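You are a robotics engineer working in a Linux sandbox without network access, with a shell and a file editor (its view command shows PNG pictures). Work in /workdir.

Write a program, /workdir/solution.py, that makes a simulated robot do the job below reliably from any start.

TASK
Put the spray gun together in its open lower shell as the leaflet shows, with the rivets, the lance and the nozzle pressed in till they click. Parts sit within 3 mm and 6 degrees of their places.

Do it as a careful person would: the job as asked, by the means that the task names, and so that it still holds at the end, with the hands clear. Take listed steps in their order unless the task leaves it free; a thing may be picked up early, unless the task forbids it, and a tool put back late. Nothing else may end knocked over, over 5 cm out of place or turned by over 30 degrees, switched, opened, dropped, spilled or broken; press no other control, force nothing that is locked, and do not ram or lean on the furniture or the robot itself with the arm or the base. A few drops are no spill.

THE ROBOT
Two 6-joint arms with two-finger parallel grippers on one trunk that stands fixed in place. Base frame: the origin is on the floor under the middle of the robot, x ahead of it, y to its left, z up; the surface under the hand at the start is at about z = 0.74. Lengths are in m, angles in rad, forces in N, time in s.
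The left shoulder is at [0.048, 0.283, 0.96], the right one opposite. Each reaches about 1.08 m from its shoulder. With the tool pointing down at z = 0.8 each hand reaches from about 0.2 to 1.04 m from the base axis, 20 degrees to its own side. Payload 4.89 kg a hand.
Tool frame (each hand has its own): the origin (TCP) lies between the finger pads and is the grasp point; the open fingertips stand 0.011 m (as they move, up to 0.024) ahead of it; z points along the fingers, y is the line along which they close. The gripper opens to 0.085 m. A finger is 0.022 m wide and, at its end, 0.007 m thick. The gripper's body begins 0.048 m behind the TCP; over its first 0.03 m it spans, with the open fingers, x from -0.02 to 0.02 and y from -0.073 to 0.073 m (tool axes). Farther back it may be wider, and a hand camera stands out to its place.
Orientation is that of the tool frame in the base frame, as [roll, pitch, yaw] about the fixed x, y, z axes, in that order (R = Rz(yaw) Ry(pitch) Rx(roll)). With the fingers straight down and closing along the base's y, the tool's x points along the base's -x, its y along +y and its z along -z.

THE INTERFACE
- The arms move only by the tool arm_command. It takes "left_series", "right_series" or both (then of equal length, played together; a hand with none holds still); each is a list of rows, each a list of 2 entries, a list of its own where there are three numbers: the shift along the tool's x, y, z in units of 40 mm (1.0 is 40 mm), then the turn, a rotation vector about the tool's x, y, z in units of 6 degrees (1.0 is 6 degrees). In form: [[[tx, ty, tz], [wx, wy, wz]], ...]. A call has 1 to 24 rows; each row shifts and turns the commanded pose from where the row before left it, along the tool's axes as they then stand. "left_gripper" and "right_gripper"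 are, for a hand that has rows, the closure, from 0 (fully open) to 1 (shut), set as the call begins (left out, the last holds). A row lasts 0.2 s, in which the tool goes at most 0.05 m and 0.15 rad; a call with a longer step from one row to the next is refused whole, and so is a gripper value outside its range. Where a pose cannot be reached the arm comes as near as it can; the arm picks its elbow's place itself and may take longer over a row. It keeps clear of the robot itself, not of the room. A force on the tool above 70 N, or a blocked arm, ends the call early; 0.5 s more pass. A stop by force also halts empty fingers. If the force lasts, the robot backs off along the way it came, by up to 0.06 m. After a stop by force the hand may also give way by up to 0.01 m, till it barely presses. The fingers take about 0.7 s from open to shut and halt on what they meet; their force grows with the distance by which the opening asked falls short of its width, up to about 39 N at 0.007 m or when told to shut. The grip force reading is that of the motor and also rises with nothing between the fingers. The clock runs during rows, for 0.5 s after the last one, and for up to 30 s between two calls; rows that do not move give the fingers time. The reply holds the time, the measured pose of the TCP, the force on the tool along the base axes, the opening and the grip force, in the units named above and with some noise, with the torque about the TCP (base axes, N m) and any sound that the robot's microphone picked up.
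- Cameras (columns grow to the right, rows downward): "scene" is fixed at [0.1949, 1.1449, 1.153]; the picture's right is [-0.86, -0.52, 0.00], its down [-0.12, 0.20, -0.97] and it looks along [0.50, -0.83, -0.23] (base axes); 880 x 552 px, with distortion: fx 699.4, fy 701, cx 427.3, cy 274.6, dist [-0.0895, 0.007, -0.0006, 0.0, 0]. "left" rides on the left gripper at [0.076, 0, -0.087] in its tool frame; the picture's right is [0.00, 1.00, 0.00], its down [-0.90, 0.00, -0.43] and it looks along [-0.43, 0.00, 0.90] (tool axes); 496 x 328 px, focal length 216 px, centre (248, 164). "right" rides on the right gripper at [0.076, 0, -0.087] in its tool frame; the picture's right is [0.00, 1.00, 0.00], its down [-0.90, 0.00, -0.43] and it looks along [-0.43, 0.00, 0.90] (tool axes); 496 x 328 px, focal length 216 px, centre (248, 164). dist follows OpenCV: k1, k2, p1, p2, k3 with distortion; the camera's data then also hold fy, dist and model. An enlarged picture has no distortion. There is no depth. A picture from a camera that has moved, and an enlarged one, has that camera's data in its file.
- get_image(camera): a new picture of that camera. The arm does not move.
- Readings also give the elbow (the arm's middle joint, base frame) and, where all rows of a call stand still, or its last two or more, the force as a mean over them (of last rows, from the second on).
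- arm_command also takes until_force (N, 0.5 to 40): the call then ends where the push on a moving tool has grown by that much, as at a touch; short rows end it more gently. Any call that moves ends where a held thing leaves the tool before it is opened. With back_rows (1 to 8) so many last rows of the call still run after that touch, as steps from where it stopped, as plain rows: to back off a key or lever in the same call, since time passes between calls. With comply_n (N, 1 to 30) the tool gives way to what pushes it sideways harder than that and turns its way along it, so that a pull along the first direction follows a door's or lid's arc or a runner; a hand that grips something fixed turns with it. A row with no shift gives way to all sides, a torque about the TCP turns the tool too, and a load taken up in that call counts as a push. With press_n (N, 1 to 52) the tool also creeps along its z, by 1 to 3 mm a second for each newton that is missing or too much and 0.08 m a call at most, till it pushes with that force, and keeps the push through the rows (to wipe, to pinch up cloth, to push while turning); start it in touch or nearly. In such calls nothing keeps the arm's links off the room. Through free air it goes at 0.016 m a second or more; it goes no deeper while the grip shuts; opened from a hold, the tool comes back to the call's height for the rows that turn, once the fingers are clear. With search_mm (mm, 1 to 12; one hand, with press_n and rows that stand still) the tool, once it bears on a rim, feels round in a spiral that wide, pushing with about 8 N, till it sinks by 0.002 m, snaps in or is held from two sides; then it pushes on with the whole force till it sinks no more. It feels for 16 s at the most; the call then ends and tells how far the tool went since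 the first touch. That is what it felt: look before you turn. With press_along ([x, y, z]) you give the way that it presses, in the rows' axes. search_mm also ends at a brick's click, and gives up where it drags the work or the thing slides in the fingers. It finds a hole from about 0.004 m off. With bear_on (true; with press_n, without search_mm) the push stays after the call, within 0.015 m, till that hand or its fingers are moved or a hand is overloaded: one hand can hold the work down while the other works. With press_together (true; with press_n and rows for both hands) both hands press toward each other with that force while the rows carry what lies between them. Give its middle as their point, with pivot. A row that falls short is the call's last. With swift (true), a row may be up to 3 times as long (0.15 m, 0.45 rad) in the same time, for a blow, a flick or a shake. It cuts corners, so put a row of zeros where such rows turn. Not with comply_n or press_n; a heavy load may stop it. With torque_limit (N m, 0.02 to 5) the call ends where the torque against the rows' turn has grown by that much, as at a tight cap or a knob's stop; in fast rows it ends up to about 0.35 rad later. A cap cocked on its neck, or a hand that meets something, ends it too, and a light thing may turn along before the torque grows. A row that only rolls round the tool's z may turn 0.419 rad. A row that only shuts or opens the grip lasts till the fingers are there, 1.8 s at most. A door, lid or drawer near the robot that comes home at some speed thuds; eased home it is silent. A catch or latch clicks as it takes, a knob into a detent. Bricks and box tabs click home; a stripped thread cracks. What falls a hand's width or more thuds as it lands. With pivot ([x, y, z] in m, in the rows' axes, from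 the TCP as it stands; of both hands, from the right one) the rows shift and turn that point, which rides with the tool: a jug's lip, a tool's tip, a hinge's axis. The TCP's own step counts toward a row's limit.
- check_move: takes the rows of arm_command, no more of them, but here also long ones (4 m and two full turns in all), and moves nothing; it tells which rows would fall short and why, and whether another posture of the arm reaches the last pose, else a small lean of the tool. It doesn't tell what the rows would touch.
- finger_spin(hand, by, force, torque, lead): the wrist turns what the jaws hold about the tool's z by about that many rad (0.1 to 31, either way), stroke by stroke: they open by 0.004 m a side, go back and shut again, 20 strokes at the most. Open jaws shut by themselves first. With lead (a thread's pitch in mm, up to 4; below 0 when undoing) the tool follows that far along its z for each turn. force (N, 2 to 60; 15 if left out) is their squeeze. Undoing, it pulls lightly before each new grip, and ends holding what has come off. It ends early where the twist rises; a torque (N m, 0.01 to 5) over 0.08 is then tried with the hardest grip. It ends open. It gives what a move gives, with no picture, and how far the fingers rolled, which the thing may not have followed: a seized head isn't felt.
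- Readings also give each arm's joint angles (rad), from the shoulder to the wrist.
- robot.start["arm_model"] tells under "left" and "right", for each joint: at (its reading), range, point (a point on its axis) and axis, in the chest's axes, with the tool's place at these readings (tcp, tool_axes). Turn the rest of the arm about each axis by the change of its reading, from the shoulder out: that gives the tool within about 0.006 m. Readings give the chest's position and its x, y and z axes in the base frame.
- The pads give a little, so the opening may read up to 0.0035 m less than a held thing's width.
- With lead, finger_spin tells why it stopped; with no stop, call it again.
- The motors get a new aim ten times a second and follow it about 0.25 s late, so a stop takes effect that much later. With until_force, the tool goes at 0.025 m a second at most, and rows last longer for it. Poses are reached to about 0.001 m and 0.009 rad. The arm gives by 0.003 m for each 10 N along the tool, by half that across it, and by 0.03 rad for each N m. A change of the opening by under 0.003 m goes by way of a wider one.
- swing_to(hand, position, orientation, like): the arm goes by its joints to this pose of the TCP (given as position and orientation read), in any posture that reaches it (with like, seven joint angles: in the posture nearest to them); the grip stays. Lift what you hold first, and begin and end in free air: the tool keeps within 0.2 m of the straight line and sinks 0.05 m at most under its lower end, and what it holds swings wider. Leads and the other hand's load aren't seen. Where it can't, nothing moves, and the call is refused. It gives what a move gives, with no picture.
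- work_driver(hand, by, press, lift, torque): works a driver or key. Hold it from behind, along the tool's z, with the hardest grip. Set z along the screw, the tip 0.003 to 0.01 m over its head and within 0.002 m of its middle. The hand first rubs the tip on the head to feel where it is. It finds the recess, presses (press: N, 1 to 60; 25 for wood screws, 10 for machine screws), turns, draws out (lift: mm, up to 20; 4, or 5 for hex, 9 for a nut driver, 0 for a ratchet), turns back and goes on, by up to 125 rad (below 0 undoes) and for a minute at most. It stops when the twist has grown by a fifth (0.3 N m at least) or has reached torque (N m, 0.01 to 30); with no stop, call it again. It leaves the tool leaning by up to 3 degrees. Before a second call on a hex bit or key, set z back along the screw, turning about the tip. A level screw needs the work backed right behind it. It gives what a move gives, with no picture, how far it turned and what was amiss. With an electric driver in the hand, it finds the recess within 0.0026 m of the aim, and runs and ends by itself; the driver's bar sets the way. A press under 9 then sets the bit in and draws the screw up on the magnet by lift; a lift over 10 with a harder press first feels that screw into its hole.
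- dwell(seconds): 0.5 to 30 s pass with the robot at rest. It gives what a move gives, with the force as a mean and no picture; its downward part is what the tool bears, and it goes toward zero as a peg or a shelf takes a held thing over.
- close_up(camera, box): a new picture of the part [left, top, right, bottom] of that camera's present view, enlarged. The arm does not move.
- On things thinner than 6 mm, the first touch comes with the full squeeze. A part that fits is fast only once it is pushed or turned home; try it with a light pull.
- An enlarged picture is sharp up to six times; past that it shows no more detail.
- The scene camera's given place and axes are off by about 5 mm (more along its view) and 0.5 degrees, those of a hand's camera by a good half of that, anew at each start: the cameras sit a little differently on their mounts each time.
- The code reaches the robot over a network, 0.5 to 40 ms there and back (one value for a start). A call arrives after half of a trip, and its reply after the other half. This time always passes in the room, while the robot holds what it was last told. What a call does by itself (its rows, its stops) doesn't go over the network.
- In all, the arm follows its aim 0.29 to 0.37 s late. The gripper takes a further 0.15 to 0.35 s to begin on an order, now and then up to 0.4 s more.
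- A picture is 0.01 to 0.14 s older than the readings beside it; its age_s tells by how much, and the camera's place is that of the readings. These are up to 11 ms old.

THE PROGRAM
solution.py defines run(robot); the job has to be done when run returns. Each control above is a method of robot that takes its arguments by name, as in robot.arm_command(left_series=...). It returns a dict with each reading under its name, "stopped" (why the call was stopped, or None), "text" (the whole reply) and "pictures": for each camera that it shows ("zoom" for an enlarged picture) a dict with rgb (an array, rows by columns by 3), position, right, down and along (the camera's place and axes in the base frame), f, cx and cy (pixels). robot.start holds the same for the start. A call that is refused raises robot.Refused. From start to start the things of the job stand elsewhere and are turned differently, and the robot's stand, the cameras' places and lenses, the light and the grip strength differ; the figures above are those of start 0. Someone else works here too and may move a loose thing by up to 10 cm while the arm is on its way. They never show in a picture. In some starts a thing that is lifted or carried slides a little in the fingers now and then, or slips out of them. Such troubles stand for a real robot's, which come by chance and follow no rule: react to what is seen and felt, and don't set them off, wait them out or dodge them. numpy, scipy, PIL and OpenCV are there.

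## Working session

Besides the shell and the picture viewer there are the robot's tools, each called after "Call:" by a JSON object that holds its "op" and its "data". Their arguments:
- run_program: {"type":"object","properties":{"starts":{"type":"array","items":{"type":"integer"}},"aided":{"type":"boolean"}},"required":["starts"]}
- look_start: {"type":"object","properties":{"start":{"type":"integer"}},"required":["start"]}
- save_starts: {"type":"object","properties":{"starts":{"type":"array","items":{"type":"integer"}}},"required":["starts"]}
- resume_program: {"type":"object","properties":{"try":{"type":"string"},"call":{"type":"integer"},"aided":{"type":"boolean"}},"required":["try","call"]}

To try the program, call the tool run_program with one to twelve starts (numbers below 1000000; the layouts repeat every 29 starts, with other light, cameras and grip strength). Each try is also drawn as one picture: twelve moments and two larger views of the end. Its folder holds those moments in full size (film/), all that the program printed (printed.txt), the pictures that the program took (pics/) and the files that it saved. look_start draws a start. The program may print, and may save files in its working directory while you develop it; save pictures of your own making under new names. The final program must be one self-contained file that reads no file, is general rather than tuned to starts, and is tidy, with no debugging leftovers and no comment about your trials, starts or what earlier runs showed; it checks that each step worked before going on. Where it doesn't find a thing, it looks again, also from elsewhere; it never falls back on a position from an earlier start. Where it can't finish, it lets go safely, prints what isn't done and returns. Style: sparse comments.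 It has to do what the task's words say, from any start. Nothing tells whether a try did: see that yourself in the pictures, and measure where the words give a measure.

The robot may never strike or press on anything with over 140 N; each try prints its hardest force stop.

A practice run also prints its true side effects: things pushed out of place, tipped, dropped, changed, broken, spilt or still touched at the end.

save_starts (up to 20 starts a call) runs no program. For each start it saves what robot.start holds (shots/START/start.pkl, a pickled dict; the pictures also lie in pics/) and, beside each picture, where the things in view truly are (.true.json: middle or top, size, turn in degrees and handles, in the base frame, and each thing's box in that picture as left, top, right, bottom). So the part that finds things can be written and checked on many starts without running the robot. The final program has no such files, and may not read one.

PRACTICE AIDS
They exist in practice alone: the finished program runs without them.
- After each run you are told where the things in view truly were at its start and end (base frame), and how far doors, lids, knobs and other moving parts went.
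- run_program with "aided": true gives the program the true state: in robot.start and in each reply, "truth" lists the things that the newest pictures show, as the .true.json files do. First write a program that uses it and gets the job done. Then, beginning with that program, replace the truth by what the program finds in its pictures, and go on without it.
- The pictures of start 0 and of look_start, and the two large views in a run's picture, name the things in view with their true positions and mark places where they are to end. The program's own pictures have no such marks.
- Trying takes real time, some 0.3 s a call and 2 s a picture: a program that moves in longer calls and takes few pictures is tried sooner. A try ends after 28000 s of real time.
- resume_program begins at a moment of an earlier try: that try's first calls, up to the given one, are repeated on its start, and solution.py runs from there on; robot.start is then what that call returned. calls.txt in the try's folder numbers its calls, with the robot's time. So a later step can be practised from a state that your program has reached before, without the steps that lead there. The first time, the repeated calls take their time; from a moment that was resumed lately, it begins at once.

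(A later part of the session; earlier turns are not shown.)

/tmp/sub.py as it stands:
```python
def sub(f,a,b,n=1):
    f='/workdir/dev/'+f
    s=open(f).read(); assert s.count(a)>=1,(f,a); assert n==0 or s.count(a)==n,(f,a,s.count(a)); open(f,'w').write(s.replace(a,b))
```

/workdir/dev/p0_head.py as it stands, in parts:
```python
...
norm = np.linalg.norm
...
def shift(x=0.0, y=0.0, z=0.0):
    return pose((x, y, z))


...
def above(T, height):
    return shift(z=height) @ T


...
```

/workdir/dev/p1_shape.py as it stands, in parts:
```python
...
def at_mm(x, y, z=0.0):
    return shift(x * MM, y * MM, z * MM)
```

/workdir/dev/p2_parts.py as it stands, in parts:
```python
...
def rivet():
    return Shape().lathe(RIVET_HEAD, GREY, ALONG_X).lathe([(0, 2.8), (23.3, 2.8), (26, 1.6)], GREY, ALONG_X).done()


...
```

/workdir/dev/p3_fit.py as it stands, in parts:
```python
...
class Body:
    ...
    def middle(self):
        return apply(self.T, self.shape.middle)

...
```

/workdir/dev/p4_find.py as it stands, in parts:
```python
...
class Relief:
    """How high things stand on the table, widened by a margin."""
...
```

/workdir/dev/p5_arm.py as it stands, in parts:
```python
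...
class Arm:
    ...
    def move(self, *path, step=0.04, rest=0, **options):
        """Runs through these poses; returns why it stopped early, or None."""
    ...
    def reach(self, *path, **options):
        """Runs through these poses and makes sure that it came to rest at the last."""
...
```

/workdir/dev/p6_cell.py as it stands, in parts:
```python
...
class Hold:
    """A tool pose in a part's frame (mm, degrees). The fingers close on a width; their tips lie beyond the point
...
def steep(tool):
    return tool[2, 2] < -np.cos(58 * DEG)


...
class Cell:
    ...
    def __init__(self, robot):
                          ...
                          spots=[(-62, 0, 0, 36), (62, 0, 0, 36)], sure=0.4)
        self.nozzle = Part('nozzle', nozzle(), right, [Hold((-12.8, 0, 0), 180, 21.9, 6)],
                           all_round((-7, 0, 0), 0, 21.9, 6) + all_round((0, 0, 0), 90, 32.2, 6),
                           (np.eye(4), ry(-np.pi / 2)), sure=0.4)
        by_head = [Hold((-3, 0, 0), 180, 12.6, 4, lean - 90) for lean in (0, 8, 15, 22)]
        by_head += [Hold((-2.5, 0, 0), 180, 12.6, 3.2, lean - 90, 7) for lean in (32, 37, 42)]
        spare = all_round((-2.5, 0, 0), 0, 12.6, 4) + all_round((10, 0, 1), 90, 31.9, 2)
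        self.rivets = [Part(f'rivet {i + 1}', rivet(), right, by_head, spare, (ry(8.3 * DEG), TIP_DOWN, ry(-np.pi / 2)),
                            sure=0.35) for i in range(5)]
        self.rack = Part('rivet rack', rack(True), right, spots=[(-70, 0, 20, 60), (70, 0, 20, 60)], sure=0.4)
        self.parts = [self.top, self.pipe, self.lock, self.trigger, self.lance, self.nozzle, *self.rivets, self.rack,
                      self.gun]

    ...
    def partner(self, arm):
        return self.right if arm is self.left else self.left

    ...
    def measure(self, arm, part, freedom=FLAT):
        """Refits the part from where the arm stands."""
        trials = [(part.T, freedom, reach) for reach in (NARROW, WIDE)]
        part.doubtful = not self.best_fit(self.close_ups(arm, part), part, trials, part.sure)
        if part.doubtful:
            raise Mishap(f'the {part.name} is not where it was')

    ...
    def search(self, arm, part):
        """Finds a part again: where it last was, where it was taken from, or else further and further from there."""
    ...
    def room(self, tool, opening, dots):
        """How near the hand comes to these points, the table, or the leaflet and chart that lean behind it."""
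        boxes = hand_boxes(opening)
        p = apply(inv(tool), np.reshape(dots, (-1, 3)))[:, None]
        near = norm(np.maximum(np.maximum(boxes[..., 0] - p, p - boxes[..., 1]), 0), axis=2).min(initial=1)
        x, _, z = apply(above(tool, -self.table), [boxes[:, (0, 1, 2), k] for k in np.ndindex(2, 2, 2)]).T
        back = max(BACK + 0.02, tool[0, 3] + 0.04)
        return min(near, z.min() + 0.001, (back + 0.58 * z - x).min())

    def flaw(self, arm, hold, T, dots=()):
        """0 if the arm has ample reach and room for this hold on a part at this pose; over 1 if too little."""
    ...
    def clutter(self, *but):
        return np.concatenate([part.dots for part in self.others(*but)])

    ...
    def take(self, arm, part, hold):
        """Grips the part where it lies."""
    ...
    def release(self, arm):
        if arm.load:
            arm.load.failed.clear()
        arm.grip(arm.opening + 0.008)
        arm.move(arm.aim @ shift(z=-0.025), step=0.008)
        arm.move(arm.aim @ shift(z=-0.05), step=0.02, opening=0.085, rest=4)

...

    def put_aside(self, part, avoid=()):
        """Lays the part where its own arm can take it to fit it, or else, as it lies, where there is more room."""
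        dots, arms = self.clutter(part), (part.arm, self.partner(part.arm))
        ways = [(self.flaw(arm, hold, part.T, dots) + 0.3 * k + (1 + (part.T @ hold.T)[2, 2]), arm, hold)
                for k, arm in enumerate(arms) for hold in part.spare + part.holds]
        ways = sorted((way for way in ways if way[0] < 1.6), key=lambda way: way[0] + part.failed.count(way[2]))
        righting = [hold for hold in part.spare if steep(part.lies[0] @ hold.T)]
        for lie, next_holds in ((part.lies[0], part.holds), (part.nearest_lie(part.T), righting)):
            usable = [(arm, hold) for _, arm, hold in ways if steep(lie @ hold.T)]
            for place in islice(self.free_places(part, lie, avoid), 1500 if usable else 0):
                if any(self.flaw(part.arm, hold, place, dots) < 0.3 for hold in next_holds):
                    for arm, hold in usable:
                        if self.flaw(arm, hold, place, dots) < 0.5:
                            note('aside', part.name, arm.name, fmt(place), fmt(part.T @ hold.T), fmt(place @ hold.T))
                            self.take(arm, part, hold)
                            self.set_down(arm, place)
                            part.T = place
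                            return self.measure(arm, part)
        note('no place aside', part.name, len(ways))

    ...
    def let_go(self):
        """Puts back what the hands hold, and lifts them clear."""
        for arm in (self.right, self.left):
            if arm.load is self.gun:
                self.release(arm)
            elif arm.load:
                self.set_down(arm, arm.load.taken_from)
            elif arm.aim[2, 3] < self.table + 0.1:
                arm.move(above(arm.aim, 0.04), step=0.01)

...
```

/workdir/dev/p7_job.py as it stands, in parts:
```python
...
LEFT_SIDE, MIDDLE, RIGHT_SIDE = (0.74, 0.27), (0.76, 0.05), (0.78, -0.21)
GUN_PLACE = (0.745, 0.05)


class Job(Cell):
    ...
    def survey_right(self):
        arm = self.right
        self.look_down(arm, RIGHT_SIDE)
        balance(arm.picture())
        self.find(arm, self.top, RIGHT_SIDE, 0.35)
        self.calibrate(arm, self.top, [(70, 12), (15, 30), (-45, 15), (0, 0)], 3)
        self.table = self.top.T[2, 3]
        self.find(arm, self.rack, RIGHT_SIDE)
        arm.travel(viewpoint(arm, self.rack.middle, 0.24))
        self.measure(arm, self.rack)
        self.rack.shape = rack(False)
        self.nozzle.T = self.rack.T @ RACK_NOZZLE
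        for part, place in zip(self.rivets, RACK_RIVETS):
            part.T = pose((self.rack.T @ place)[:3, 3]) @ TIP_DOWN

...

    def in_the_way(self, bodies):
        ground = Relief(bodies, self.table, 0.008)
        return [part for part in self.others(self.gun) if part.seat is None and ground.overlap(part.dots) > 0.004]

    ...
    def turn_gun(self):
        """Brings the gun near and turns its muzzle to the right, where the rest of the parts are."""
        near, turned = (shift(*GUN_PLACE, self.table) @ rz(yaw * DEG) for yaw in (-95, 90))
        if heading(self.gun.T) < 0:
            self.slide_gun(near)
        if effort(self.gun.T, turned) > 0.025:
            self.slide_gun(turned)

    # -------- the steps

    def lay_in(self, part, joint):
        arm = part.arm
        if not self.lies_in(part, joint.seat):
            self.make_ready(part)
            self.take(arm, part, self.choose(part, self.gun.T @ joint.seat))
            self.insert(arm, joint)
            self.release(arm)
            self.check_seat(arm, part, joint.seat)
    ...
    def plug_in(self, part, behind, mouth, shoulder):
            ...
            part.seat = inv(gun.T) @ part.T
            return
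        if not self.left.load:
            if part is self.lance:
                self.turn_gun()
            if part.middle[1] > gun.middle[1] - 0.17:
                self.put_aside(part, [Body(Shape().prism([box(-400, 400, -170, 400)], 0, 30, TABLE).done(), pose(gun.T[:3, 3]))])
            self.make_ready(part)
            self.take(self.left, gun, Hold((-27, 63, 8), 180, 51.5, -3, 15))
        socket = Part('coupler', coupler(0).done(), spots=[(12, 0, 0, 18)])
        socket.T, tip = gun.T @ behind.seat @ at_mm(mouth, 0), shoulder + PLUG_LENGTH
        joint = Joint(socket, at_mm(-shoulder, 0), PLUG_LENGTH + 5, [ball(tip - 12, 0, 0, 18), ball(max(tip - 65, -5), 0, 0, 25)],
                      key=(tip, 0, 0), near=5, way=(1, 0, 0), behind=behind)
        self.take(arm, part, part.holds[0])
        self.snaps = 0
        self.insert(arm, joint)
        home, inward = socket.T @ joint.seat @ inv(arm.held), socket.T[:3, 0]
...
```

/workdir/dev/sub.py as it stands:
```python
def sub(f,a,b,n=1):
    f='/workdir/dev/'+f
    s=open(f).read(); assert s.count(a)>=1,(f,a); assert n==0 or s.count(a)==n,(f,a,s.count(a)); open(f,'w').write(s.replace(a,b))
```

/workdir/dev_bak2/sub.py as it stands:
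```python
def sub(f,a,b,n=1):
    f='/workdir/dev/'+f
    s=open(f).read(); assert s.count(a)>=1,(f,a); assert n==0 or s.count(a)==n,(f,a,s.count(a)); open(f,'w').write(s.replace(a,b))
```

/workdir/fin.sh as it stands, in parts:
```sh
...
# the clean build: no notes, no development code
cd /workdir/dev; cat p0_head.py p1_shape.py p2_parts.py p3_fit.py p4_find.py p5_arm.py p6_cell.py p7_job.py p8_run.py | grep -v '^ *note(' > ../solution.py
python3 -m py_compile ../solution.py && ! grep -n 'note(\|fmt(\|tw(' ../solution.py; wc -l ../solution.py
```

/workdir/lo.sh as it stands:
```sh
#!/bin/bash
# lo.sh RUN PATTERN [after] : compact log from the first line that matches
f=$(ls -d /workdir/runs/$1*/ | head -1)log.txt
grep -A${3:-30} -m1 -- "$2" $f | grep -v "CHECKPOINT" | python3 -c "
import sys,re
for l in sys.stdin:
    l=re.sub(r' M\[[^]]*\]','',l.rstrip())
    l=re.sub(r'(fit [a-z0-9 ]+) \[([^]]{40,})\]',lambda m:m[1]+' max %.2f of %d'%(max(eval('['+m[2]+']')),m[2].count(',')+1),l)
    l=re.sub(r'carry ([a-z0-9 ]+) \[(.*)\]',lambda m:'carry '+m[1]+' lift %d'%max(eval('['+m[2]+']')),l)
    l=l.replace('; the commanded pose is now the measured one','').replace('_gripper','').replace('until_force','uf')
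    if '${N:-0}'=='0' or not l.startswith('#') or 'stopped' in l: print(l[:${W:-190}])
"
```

```bash
cd /workdir && cat > /tmp/e.py <<'EOF'
exec(open('/tmp/sub.py').read())
sub('p6_cell.py','''        near = norm(np.maximum(np.maximum(boxes[..., 0] - p, p - boxes[..., 1]), 0), axis=2).min(initial=1)
''','''        outside = np.maximum(boxes[..., 0] - p, p - boxes[..., 1])
        near = (norm(np.maximum(outside, 0), axis=2) + np.minimum(outside.max(2), 0)).min(initial=1)
''')
sub('p6_cell.py','''                            sure=0.35) for i in range(5)]''','''                            sure=0.3) for i in range(5)]''')
sub('p6_cell.py','''    def put_aside(self, part, avoid=()):
        """Lays the part where its own arm can take it to fit it, or else, as it lies, where there is more room."""
        dots, arms = self.clutter(part), (part.arm, self.partner(part.arm))
        ways = [(self.flaw(arm, hold, part.T, dots) + 0.3 * k + (1 + (part.T @ hold.T)[2, 2]), arm, hold)
                for k, arm in enumerate(arms) for hold in part.spare + part.holds]
        ways = sorted((way for way in ways if way[0] < 1.6), key=lambda way: way[0] + part.failed.count(way[2]))
''','''    def ways_to_grip(self, part):
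        """The arms and holds that can get at the part, the best first."""
        dots, arms = self.clutter(part), (part.arm, self.partner(part.arm))
        ways = [(self.flaw(arm, hold, part.T, dots) + 0.3 * k + (1 + (part.T @ hold.T)[2, 2]), arm, hold)
                for k, arm in enumerate(arms) for hold in part.spare + part.holds]
        ways.sort(key=lambda way: way[0] + part.failed.count(way[2]))
        return [(arm, hold) for cost, arm, hold in ways if cost < 1.6]

    def put_aside(self, part, avoid=()):
        """Lays the part where its own arm can take it to fit it, or else, as it lies, where there is more room."""
        dots, ways = self.clutter(part), self.ways_to_grip(part)
''')
sub('p6_cell.py','''for _, arm, hold in ways if steep(lie @ hold.T)]''','''for arm, hold in ways if steep(lie @ hold.T)]''')
sub('p6_cell.py','''            if arm.load is self.gun:
                self.release(arm)
''','''            if arm.load is self.gun:
                arm.move(above(arm.aim, min(self.table - self.gun.T[2, 3], 0)), step=0.003, until_force=5, rest=1)
                self.release(arm)
''')
sub('p7_job.py','''GUN_PLACE = (0.745, 0.05)
''','''GUN_PLACE = (0.745, 0.05)
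BY_BARREL = Hold((-27, 63, 8), 180, 51.5, -3, 15)
''')
sub('p7_job.py','''self.take(self.left, gun, Hold((-27, 63, 8), 180, 51.5, -3, 15))''','''self.take(self.left, gun, BY_BARREL)''')
sub('p7_job.py','''    # -------- the steps
''','''    def lift_gun_off(self, part):
        """Frees a part that the fingers can't get at in the guard or close beside the gun."""
        arm, gun, dots = self.left, self.gun, self.clutter(self.gun)
        self.take(arm, gun, min([BY_BARREL, *gun.holds], key=lambda hold: self.flaw(arm, hold, gun.T, dots)))
        away, lifted = shift(y=part.middle[1] + 0.17 - gun.T[1, 3]), above(arm.aim, 0.04)
        part.doubtful = True
        arm.reach(lifted, away @ lifted, step=0.008)
        self.let_go()
        gun.T = away @ gun.taken_from
        self.measure(arm, gun)
        self.search(part.arm, part)

    # -------- the steps
''')
sub('p7_job.py','''        arm = self.right
        self.turn_gun()
        seat = at_mm(*hole''','''        arm = self.right
        if self.in_the_way([self.gun], 0.025).count(rivet) and (len(rivet.failed) > 2 or not self.ways_to_grip(rivet)):
            self.lift_gun_off(rivet)
        self.turn_gun()
        seat = at_mm(*hole''')
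sub('p7_job.py','''    def in_the_way(self, bodies):
        ground = Relief(bodies, self.table, 0.008)
''','''    def in_the_way(self, bodies, margin=0.008):
        ground = Relief(bodies, self.table, margin)
''')
EOF
python3 /tmp/e.py; sed -i 's/if self.in_the_way(\[self.gun\], 0.025).count(rivet) and/if rivet in self.in_the_way([self.gun], 0.025) and/' dev/p7_job.py; grep -h -A1 "rivet 1 slipped" runs/041_start2[68]/log.txt
```

```text
   MISHAP the rivet 1 slipped
   CHECKPOINT m253 253
--
   MISHAP the rivet 1 slipped
   CHECKPOINT m265 265
```

```bash
cd /workdir && cat > /tmp/e.py <<'EOF'
exec(open('/tmp/sub.py').read())
sub('p7_job.py','''        if rivet in self.in_the_way([self.gun], 0.025) and (len(rivet.failed) > 2 or not self.ways_to_grip(rivet)):
''','''        by_gun = rivet.middle[2] < self.table + 0.018 and norm(rivet.middle - self.gun.middle) < 0.15
        if by_gun and (len(rivet.failed) > 2 or not self.ways_to_grip(rivet)):
''')
sub('p7_job.py','''    def in_the_way(self, bodies, margin=0.008):
        ground = Relief(bodies, self.table, margin)
''','''    def in_the_way(self, bodies):
        ground = Relief(bodies, self.table, 0.008)
''')
EOF
python3 /tmp/e.py; python3 rs.py 041_start26:m253:6:6 041_start28:m265:6:6
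```

```text
resume 041_start26 253 380.8
resume 041_start28 265 404.6
```

Call:
{"op": "resume_program", "data": {"try": "041_start26", "call": 253, "aided": true}}

```text
start 26: the program ran to its end; ended at 592 s after 113 calls; force stops 0; side effects: none; picture: runs/042_start26/film.png
truly, at the start (base frame, m): lower gun shell middle [0.845, 0.052, 0.754], turned -95.0 degrees; gun valve pipe middle [0.798, 0.343, 0.751], turned 99.0 degrees; gun trigger middle [0.693, 0.328, 0.75], turned -91.0 degrees; trigger lock middle [0.808, 0.367, 0.75], turned -71.0 degrees; top gun shell middle [0.715, -0.19, 0.748], turned -91.0 degrees; push rivet middle [0.93, -0.137, 0.76], turned 180.0 degrees; push rivet middle [0.93, -0.173, 0.76], turned 180.0 degrees; push rivet middle [0.93, -0.209, 0.76], turned 180.0 degrees; push rivet middle [0.93, -0.245, 0.76], turned 180.0 degrees; push rivet middle [0.93, -0.281, 0.76], turned 180.0 degrees; short lance middle [0.69, 0.033, 0.751], turned 6.0 degrees; lance nozzle middle [0.93, -0.338, 0.773], turned -167.0 degrees; black lead middle [0.693, -0.436, 0.743]; black plug middle [0.78, -0.415, 0.746], turned -90.0 degrees; black plug middle [0.78, -0.457, 0.746], turned -90.0 degrees; red lead middle [0.697, -0.53, 0.743]
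truly, at the end (base frame, m): lower gun shell middle [0.747, 0.05, 0.754], turned 90.0 degrees; gun valve pipe middle [0.77, 0.036, 0.756], turned -23.0 degrees; gun trigger middle [0.749, 0.061, 0.754], turned 91.0 degrees; trigger lock middle [0.811, 0.106, 0.755], turned 90.0 degrees; top gun shell middle [0.747, 0.05, 0.764], turned 90.0 degrees; push rivet middle [0.755, 0.106, 0.762], turned 168.0 degrees; push rivet middle [0.93, -0.173, 0.76], turned 180.0 degrees; push rivet middle [0.93, -0.209, 0.76], turned 180.0 degrees; push rivet middle [0.93, -0.245, 0.76], turned 180.0 degrees; push rivet middle [0.93, -0.281, 0.76], turned 180.0 degrees; short lance middle [0.618, -0.19, 0.751], turned 15.0 degrees; lance nozzle middle [0.93, -0.338, 0.773], turned -167.0 degrees; black lead middle [0.693, -0.436, 0.743]; black plug middle [0.78, -0.415, 0.746], turned -90.0 degrees; red lead middle [0.697, -0.53, 0.743]; black plug middle [0.78, -0.457, 0.746], turned -90.0 degrees
resumed; trying again
done 574.2 358
```

```bash
cd /workdir && W=150 ./lo.sh 042 MISHAP 130 | grep -v "AFTER\|sight\|carry\|  off\|pressed\|snap\|INGUN\|^#.* r n" | head -40
```

```text
   MISHAP resumed
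   fit rivet 1 max 0.32 of 12 [767.22 97.37 766.81 yaw -90.01 tilt -57.30 0.26] [45.77, -4.38, -6.2, 0.01, -0.0, 0.0]
   guesses rivet 1 [(0.84, '[787.64 80.84 747.04 yaw 160.00 tilt -8.27 0.00]'), (0.51, '[768.91 87.97 747.04 yaw -20.00 tilt -8.27 0.00]'), (0.51, '[8
   fit rivet 1 max 0.68 of 8 [787.14 81.11 747.04 yaw 156.86 tilt -8.27 -0.00] [65.62, 11.79, -26.11, 18.88, -80.56, -16.7]
#266 t406.2 l n16 {'left': 0.0} p[685.6, 50.6, 853.1] F[-0.3, 0.8, 0.8] w85.0 g0
   fit gun [0.9, 0.9] [746.40 50.03 740.81 yaw 90.47 tilt -0.00 0.00] [0.58, -0.4, 0.0, 0.0, 0.0, 0.04]
#271 t408.6 l n6 {'left': 0.2} p[686.0, 38.7, 800.1] F[-0.7, 1.9, -0.5] w68.5 g0
#272 t410.1 l n4 {} p[683.8, 36.7, 799.8] F[1.3, -0.6, -0.3] w68.5 g0
#273 t412.6 l n9 {'uf': 5} p[684.0, 28.4, 771.8] F[-0.2, -0.3, -0.5] w68.5 g0
#274 t415.1 l n7 {'left': 1.0} p[684.1, 28.6, 771.9] F[1.8, -0.8, 1.7] w51.8 g39
#275 t420.6 l n24 {} p[682.9, 178.4, 812.6] F[-0.7, 0.2, -4.0] w51.8 g39
#276 t423.6 l n11 {} p[682.8, 232.4, 813.7] F[0.3, 0.0, -4.6] w51.8 g38
#277 t427.6 l n15 {'uf': 5} p[682.8, 234.0, 771.9] F[-0.3, 0.3, -3.1] w51.8 g39 stopped in row 15 (left hand): |
#278 t430.1 l n7 {'left': 0.29} p[682.8, 233.9, 772.0] F[0.3, 0.3, 0.4] w60.6 g0
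#279 t431.6 l n4 {} p[683.2, 239.8, 796.6] F[-0.3, 0.8, 0.9] w60.6 g0
#280 t433.7 l n7 {'left': 0.0} p[683.5, 252.4, 844.7] F[-0.9, -1.1, -0.5] w85.0 g0
   fit gun [0.93, 0.93] [745.78 254.81 740.81 yaw 90.14 tilt -0.00 -0.00] [-0.2, 0.63, 0.0, -0.0, 0.0, -0.33]
#285 t438.4 l n17 {} p[561.6, 361.2, 980.9] F[1.0, 1.4, 0.0] w85.0 g0
   fit rivet 1 [0.66, 0.63, 0.65, 0.65] [787.15 81.15 747.04 yaw 159.07 tilt -8.27 0.00] [0.0, -0.05, 0.0, -0.32, 0.0, 2.19]
   aside rivet 1 right [608.40 -44.85 747.04 yaw 150.00 tilt -8.27 0.00] [790.01 80.06 767.39 yaw -20.93 tilt -1.70 0.00] [611.06 -46.38 767.39 yaw -3
   fit rivet 1 [0.79, 0.79] [786.70 80.78 747.04 yaw 158.04 tilt -8.27 -0.00] [0.28, 0.5, 0.04, 0.15, -0.0, -1.02]
   fit rivet 1 [0.85, 0.8] [608.51 -47.13 747.04 yaw 153.10 tilt -8.27 0.00] [-1.22, 1.92, -0.18, -0.45, -0.0, 3.06]
   choose gun [0.63 0.7  0.76 0.82 8.8 ]
#306 t491.1 l n24 {'left': 0.0} p[770.0, 327.0, 852.0] F[-1.0, -0.2, -0.5] w85.0 g0
#307 t492.0 l n1 {'left': 0.0} p[770.0, 327.0, 852.0] F[1.1, 0.5, 0.2] w85.0 g0
   fit gun [0.79, 0.8] [745.64 254.38 740.81 yaw 90.05 tilt -0.00 0.00] [-0.42, 0.14, 0.0, 0.0, 0.0, -0.09]
#312 t494.5 l n6 {'left': 0.27} p[769.4, 326.2, 797.7] F[0.2, 0.5, 0.2] w62.3 g0
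#313 t497.0 l n9 {'uf': 5} p[770.5, 325.5, 767.4] F[0.0, 0.5, 0.4] w62.3 g0
#314 t499.5 l n7 {'left': 1.0} p[770.5, 325.6, 767.6] F[-0.6, 0.9, 0.3] w45.4 g39
#315 t505.0 l n24 {} p[769.9, 204.0, 767.7] F[-0.3, 0.4, 0.2] w45.4 g40
#316 t509.7 l n20 {} p[770.8, 121.7, 767.8] F[0.7, -0.4, 0.1] w45.4 g40
#317 t512.2 l n7 {'left': 0.37} p[770.8, 121.7, 767.8] F[-0.1, 0.2, -0.2] w53.6 g0
#318 t513.8 l n4 {} p[770.2, 120.9, 792.6] F[0.4, 0.3, 0.4] w53.6 g0
#319 t515.9 l n7 {'left': 0.0} p[770.6, 120.7, 845.0] F[0.7, 0.1, 0.2] w85.5 g0
   fit gun [0.88, 0.89] [746.17 50.31 740.81 yaw 89.94 tilt -0.00 0.00] [0.31, -1.17, 0.0, 0.0, 0.0, -0.06]
   choose rivet 1 [99.   99.   99.   99.    0.85  0.    0.  ]
#324 t522.0 l n24 {} p[560.1, 359.4, 982.4] F[-0.6, 0.6, -0.1] w85.5 g0
#325 t523.1 l n2 {} p[560.1, 359.4, 982.4] F[-0.2, -1.2, -0.2] w85.5 g0
   fit rivet 1 [0.65, 0.7] [609.38 -47.42 747.04 yaw 152.74 tilt -8.27 0.00] [-0.9, -0.13, -0.13, 0.05, -0.0, -0.35]
   in rivet 1 7.1 [-7.06, 0.07, 0.06, -0.18, -0.12, -0.06]
```

```bash
cd /workdir; ls; cat fin.sh; wc -l dev/p*.py; ls /tmp/*.py | head -50
```

```text
__pycache__
dev
dev_bak1
dev_bak2
fin.sh
lg.sh
lo.sh
mk.sh
pics
rs.py
runs
sh.py
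shots
solution.py
start0
tab.py
#!/bin/bash
# the clean build: no notes, no development code
cd /workdir/dev; cat p0_head.py p1_shape.py p2_parts.py p3_fit.py p4_find.py p5_arm.py p6_cell.py p7_job.py p8_run.py | grep -v '^ *note(' > ../solution.py
python3 -m py_compile ../solution.py && ! grep -n 'note(\|fmt(\|tw(' ../solution.py; wc -l ../solution.py
    95 dev/p0_head.py
    92 dev/p1_shape.py
   124 dev/p2_parts.py
   232 dev/p3_fit.py
   181 dev/p4_find.py
   174 dev/p5_arm.py
   507 dev/p6_cell.py
   534 dev/p6_job.py
   309 dev/p6_old.py
   243 dev/p7_job.py
    13 dev/p8_run.py
  2504 total
/tmp/a.py
/tmp/a1.py
/tmp/a2.py
/tmp/a3.py
/tmp/a4.py
/tmp/a5.py
/tmp/a6.py
/tmp/b.py
/tmp/e.py
/tmp/g1.py
/tmp/g2.py
/tmp/g3.py
/tmp/g4.py
/tmp/g5.py
/tmp/g6.py
/tmp/lf.py
/tmp/lf2.py
/tmp/plan.py
/tmp/st.py
/tmp/sub.py
/tmp/t1.py
/tmp/t2.py
/tmp/t3.py
/tmp/t4.py
/tmp/t5.py
```

Call:
{"op": "resume_program", "data": {"try": "041_start28", "call": 265, "aided": true}}

```text
start 28: the program ran to its end; ended at 673 s after 181 calls; force stops 8, the hardest at 95 N; side effects: none; picture: runs/043_start28/film.png
truly, at the start (base frame, m): lower gun shell middle [0.864, 0.056, 0.754], turned -79.0 degrees; gun valve pipe middle [0.768, 0.347, 0.751], turned 98.0 degrees; gun trigger middle [0.745, 0.299, 0.75], turned -104.0 degrees; trigger lock middle [0.773, 0.369, 0.75], turned -81.0 degrees; top gun shell middle [0.736, -0.25, 0.748], turned -76.0 degrees; push rivet middle [0.93, -0.137, 0.76], turned 180.0 degrees; push rivet middle [0.93, -0.173, 0.76], turned 180.0 degrees; push rivet middle [0.93, -0.209, 0.76], turned 180.0 degrees; push rivet middle [0.93, -0.245, 0.76], turned 180.0 degrees; push rivet middle [0.93, -0.281, 0.76],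 turned 180.0 degrees; short lance middle [0.698, 0.083, 0.751], turned 10.0 degrees; lance nozzle middle [0.93, -0.338, 0.773], turned -167.0 degrees; green lead middle [0.701, -0.624, 0.743]; red lead middle [0.697, -0.53, 0.743]
truly, at the end (base frame, m): lower gun shell middle [0.711, -0.172, 0.754], turned 98.0 degrees; gun valve pipe middle [0.735, -0.183, 0.756], turned -15.0 degrees; gun trigger middle [0.711, -0.161, 0.754], turned 100.0 degrees; trigger lock middle [0.766, -0.108, 0.755], turned 98.0 degrees; top gun shell middle [0.704, -0.183, 0.772], turned 88.0 degrees; push rivet middle [0.713, -0.128, 0.772], turned 50.0 degrees; push rivet middle [0.93, -0.173, 0.76], turned 180.0 degrees; push rivet middle [0.93, -0.209, 0.76], turned 180.0 degrees; push rivet middle [0.93, -0.245, 0.76], turned 180.0 degrees; push rivet middle [0.93, -0.281, 0.76], turned 180.0 degrees; short lance middle [0.606, -0.199, 0.751], turned 29.0 degrees; lance nozzle middle [0.93, -0.338, 0.773], turned -167.0 degrees; black lead middle [0.693, -0.436, 0.743]; black plug middle [0.78, -0.415, 0.746], turned -90.0 degrees; red lead middle [0.697, -0.53, 0.743]; black plug middle [0.78, -0.457, 0.746], turned -90.0 degrees
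resumed; trying again
the gun is not where it was; trying again
the right hand did not arrive; trying again
the right hand did not arrive; trying again
the right hand did not arrive; trying again
the right hand did not arrive; trying again
the right hand did not arrive; trying again
the right hand did not arrive; trying again
trouble 6 pressing in rivet 1 Trouble('too much went wrong')
```

```bash
cd /workdir; cat runs/043_start28/printed.txt | cut -c1-220 | head -120; cat dev/p7_job.py
```

```text
resumed; trying again
the gun is not where it was; trying again
the right hand did not arrive; trying again
the right hand did not arrive; trying again
the right hand did not arrive; trying again
the right hand did not arrive; trying again
the right hand did not arrive; trying again
the right hand did not arrive; trying again
trouble 6 pressing in rivet 1 Trouble('too much went wrong')


# ---------------------------------------------------------------- the job

LEFT_SIDE, MIDDLE, RIGHT_SIDE = (0.74, 0.27), (0.76, 0.05), (0.78, -0.21)
GUN_PLACE = (0.745, 0.05)
BY_BARREL = Hold((-27, 63, 8), 180, 51.5, -3, 15)


class Job(Cell):
    def __init__(self, robot):
        super().__init__(robot)
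        gun = self.gun
        self.joints = {
            self.pipe: Joint(gun, at_mm(*PIPE_SEAT), 22, [ball(5, -10, 0, 35), ball(56, -164, 0, 25)],
                             [ball(40, 55, 16, 45), ball(80, -55, 16, 45)]),
            self.lock: Joint(gun, at_mm(*LOCK_SEAT), 27, None, [ball(75, -60, 16, 45)]),
            self.trigger: Joint(gun, at_mm(*TRIGGER_SEAT), 27, None, [ball(0, 50, 16, 50), ball(10, -60, 16, 55)]),
            self.top: Joint(gun, at_mm(0, 0, SHELL_HEIGHT), 17, None, [])}

    def survey_right(self):
        arm = self.right
        self.look_down(arm, RIGHT_SIDE)
        balance(arm.picture())
        self.find(arm, self.top, RIGHT_SIDE, 0.35)
        self.calibrate(arm, self.top, [(70, 12), (15, 30), (-45, 15), (0, 0)], 3)
        self.table = self.top.T[2, 3]
        self.find(arm, self.rack, RIGHT_SIDE)
        arm.travel(viewpoint(arm, self.rack.middle, 0.24))
        self.measure(arm, self.rack)
        self.rack.shape = rack(False)
        self.nozzle.T = self.rack.T @ RACK_NOZZLE
        for part, place in zip(self.rivets, RACK_RIVETS):
            part.T = pose((self.rack.T @ place)[:3, 3]) @ TIP_DOWN

    def survey_left(self):
        arm = self.left
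        self.look_down(arm, MIDDLE)
        balance(arm.picture())
        self.find(arm, self.gun, MIDDLE, 0.35)
        self.calibrate(arm, self.gun, [(20, 15), (-30, 32), (-20, 0), (-85, 15)], 0.2)
        self.gun.T[2, 3] = self.table
        self.find(arm, self.lance, MIDDLE)
        for part in (self.pipe, self.trigger, self.lock):
            self.find(arm, part, LEFT_SIDE)

    # -------- sliding the gun

    def sweep(self, start, goal):
        """The bodies that the gun and its pipe cover on the way."""
        poses = [between(start, goal, share) for share in np.linspace(0.2, 1, 5 + int(8 * gap(start, goal)[1]))]
        return ([Body(self.gun.shape, T) for T in poses] +
                [Body(self.pipe.shape, T @ at_mm(*PIPE_SEAT)) for T in (poses[-1:] if self.pipe.seat is None else poses)])

    def in_the_way(self, bodies):
        ground = Relief(bodies, self.table, 0.008)
        return [part for part in self.others(self.gun) if part.seat is None and ground.overlap(part.dots) > 0.004]

    def clear_away(self, bodies):
        circle = self.sweep(*(shift(*GUN_PLACE, self.table) @ rz(yaw * DEG) for yaw in (-95, 90)))
        for part in self.in_the_way(bodies):
            if part.holds:
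                self.put_aside(part, bodies + circle)

    def slide_gun(self, goal):
        arm, gun = self.left, self.gun
        self.clear_away(self.sweep(gun.T, goal))
        self.take(arm, gun, self.choose(gun, goal))
        start = arm.tool @ arm.held
        arm.reach(*(between(start, goal, k / 20) @ inv(arm.held) for k in range(1, 21)), step=0.008)
        gun.T = goal
        self.release(arm)
        self.measure(arm, gun)

    def bring_gun_near(self):
        """Slides the shell no further than it takes for the arms to reach the seats in it."""
        def within_reach(T, limit):
            return all(any(self.flaw(part.arm, hold, T @ joint.seat) <= limit for hold in part.holds)
                       for part, joint in self.joints.items() if part.seat is None)

        def cost(T):
            way = self.sweep(start, T)
            far = max(body.dots[:, 0].max() for body in way) > max(self.gun.dots[:, 0].max(), BACK) + 0.003
            return effort(start, T) + far + sum(0.2 if part.holds else 1 for part in self.in_the_way(way))

        start = self.gun.T
        if not within_reach(start, 0.4):
            goals = [shift(x, y, self.table) @ rz(yaw * DEG) for x in np.arange(0.72, 0.9, 0.015)
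                     for y in np.arange(-0.01, 0.12, 0.02) for yaw in range(-100, -40, 10)]
            goals = filter(lambda T: within_reach(T, 0), sorted(goals, key=lambda T: effort(start, T)))
            self.slide_gun(min(islice(goals, 40), key=cost))

    def turn_gun(self):
        """Brings the gun near and turns its muzzle to the right, where the rest of the parts are."""
        near, turned = (shift(*GUN_PLACE, self.table) @ rz(yaw * DEG) for yaw in (-95, 90))
        if heading(self.gun.T) < 0:
            self.slide_gun(near)
        if effort(self.gun.T, turned) > 0.025:
            self.slide_gun(turned)

    def lift_gun_off(self, part):
        """Frees a part that the fingers can't get at in the guard or close beside the gun."""
        arm, gun, dots = self.left, self.gun, self.clutter(self.gun)
        self.take(arm, gun, min([BY_BARREL, *gun.holds], key=lambda hold: self.flaw(arm, hold, gun.T, dots)))
        away, lifted = shift(y=part.middle[1] + 0.17 - gun.T[1, 3]), above(arm.aim, 0.04)
        part.doubtful = True
        arm.reach(lifted, away @ lifted, step=0.008)
        self.let_go()
        gun.T = away @ gun.taken_from
        self.measure(arm, gun)
        self.search(part.arm, part)

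    # -------- the steps

    def lay_in(self, part, joint):
        arm = part.arm
        if not self.lies_in(part, joint.seat):
            self.make_ready(part)
            self.take(arm, part, self.choose(part, self.gun.T @ joint.seat))
            self.insert(arm, joint)
            self.release(arm)
            self.check_seat(arm, part, joint.seat)
        part.seat = inv(self.gun.T) @ part.T

    def fit_inside(self, part):
        self.bring_gun_near()
        self.lay_in(part, self.joints[part])

    def fit_top(self):
        arm, gun, top = self.right, self.gun, self.top
        self.bring_gun_near()
        self.make_way(arm)
        arm.travel(gun.T @ self.choose(top, gun.T).T @ shift(z=-0.1), opening=0.085)
        if top.taken_from is None:
            self.measure(arm, gun)
        self.lay_in(top, self.joints[top])
        self.parts.remove(top)
        gun.name, gun.shape = 'gun', top_shell(2 * SHELL_HEIGHT)

    def fit_rivet(self, rivet, hole):
        arm = self.right
        by_gun = rivet.middle[2] < self.table + 0.018 and norm(rivet.middle - self.gun.middle) < 0.15
        if by_gun and (len(rivet.failed) > 2 or not self.ways_to_grip(rivet)):
            self.lift_gun_off(rivet)
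        self.turn_gun()
        seat = at_mm(*hole, 2 * SHELL_HEIGHT) @ rz(-heading(self.gun.T)) @ TIP_DOWN
        self.lay_in(rivet, Joint(self.gun, above(seat, 0.002), 28, [ball(10, 0, 0, 18)],
                                 [ball(*hole, 32, 12), ball(*hole, 32, 70)], key=(26, 0, 0), near=12))
        home = pose(apply(self.gun.T @ seat, (-5.9 * MM, 0, 0))) @ DOWN @ shift(z=-finger_reach(0))
        self.snaps = 0
        arm.travel(above(home, 0.035), opening=0)
        arm.reach(above(home, 0.012), step=0.008)
        for force in (12, 25):
            arm.move(above(home, -0.004 - force * 0.0005), step=0.002, until_force=force)
            proud = arm.tool[2, 3] - home[2, 3]
            note('pressed', round(proud * 1000, 1), self.snaps)
            if self.snaps:
                break
        arm.move(above(home, 0.02), step=0.005)
        arm.reach(above(home, 0.06), opening=0.085)
        if abs(proud) > (1.5 if self.snaps else 0.7) * MM:
            rivet.seat, rivet.doubtful, self.gun.doubtful = None, True, True
            raise Mishap(f'{rivet.name} did not click')
        rivet.seat = seat

    def plug_in(self, part, behind, mouth, shoulder):
        """While the left hand holds the gun, pushes a part into the coupler whose mouth is at this x of the part
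        behind it, and tries it with a pull."""
        arm, gun, seat = self.right, self.gun, behind.seat @ at_mm(mouth - shoulder, 0)
        if self.lies_in(part, seat):
            part.seat = inv(gun.T) @ part.T
            return
        if not self.left.load:
            if part is self.lance:
                self.turn_gun()
            if part.middle[1] > gun.middle[1] - 0.17:
                self.put_aside(part, [Body(Shape().prism([box(-400, 400, -170, 400)], 0, 30, TABLE).done(), pose(gun.T[:3, 3]))])
            self.make_ready(part)
            self.take(self.left, gun, BY_BARREL)
        socket = Part('coupler', coupler(0).done(), spots=[(12, 0, 0, 18)])
        socket.T, tip = gun.T @ behind.seat @ at_mm(mouth, 0), shoulder + PLUG_LENGTH
        joint = Joint(socket, at_mm(-shoulder, 0), PLUG_LENGTH + 5, [ball(tip - 12, 0, 0, 18), ball(max(tip - 65, -5), 0, 0, 25)],
                      key=(tip, 0, 0), near=5, way=(1, 0, 0), behind=behind)
        self.take(arm, part, part.holds[0])
        self.snaps = 0
        self.insert(arm, joint)
        home, inward = socket.T @ joint.seat @ inv(arm.held), socket.T[:3, 0]
        for depth in (0.005, 0.009, 0.014, 0.02):
            if not self.snaps:
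                arm.move(shift(*inward * depth) @ home, step=0.002, until_force=20, rest=1)
        arm.move(home, step=0.003, rest=2)
        fast = arm.move(shift(*inward * -0.025) @ home, step=0.002, until_force=4 if self.snaps else 10)
        note('pulled', fast is not None, self.snaps, tw(inv(socket.T @ joint.seat) @ part.T))
        if not fast:
            raise Mishap(f'the {part.name} did not click')
        self.release(arm)
        self.measure(arm, part, NUDGED)
        part.seat = inv(gun.T) @ part.T
        note('seat', fmt(part.seat))

    def straighten_trigger(self):
        """The trigger swings as the gun is handled: pinches it back to the middle of its play."""
        arm, gun, seat = self.left, self.gun, self.joints[self.trigger].seat
        grasp = seat @ Hold((10.3, -74, 9), -82.6, 10.6, 0).T
        self.let_go()
        self.make_way(arm)
        for _ in range(4):
            arm.travel(gun.T @ grasp @ shift(z=-0.085), opening=0.085)
            self.measure(arm, gun)
            self.measure(arm, self.trigger, SEATED)
            note('trigger', fmt(inv(gun.T) @ self.trigger.T))
            self.trigger.seat = inv(gun.T) @ self.trigger.T
            if abs(heading(self.trigger.seat)) < 0.8 * DEG:
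                return
            target = gun.T @ grasp
            arm.move(target @ shift(z=-0.03), step=0.02, opening=0.032, rest=3)
            if not arm.move(target, step=0.005, until_force=5, rest=3):
                arm.settle(target)
                arm.grip(0.009)
            self.release(arm)
            self.trigger.seat = seat

    def steps(self):
        return [('finding the top shell and the rack', self.survey_right),
                ('finding the other parts', self.survey_left),
                *((f'fitting the {part.name}', partial(self.fit_inside, part)) for part in (self.pipe, self.lock, self.trigger)),
                ('fitting the top shell', self.fit_top),
                *((f'pressing in {part.name}', partial(self.fit_rivet, part, hole)) for part, hole in zip(self.rivets, HOLES)),
                ('plugging in the lance', partial(self.plug_in, self.lance, self.pipe, PIPE_MOUTH, LANCE_SHOULDER)),
                ('plugging in the nozzle', partial(self.plug_in, self.nozzle, self.lance, LANCE_MOUTH, NOZZLE_SHOULDER)),
                ('setting the trigger straight', self.straighten_trigger)]

    def withdraw(self):
        """Empties the hands, gently if it can, and parks the arms."""
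        for _ in range(2):
            with suppress(Mishap, self.robot.Refused):
                self.let_go()
        for arm in (self.right, self.left):
            with suppress(Mishap, self.robot.Refused):
                if arm.load:
                    arm.move(above(arm.aim, -0.08), step=0.004, until_force=4)
                    self.release(arm)
                arm.travel(arm.park, opening=0.085)
```

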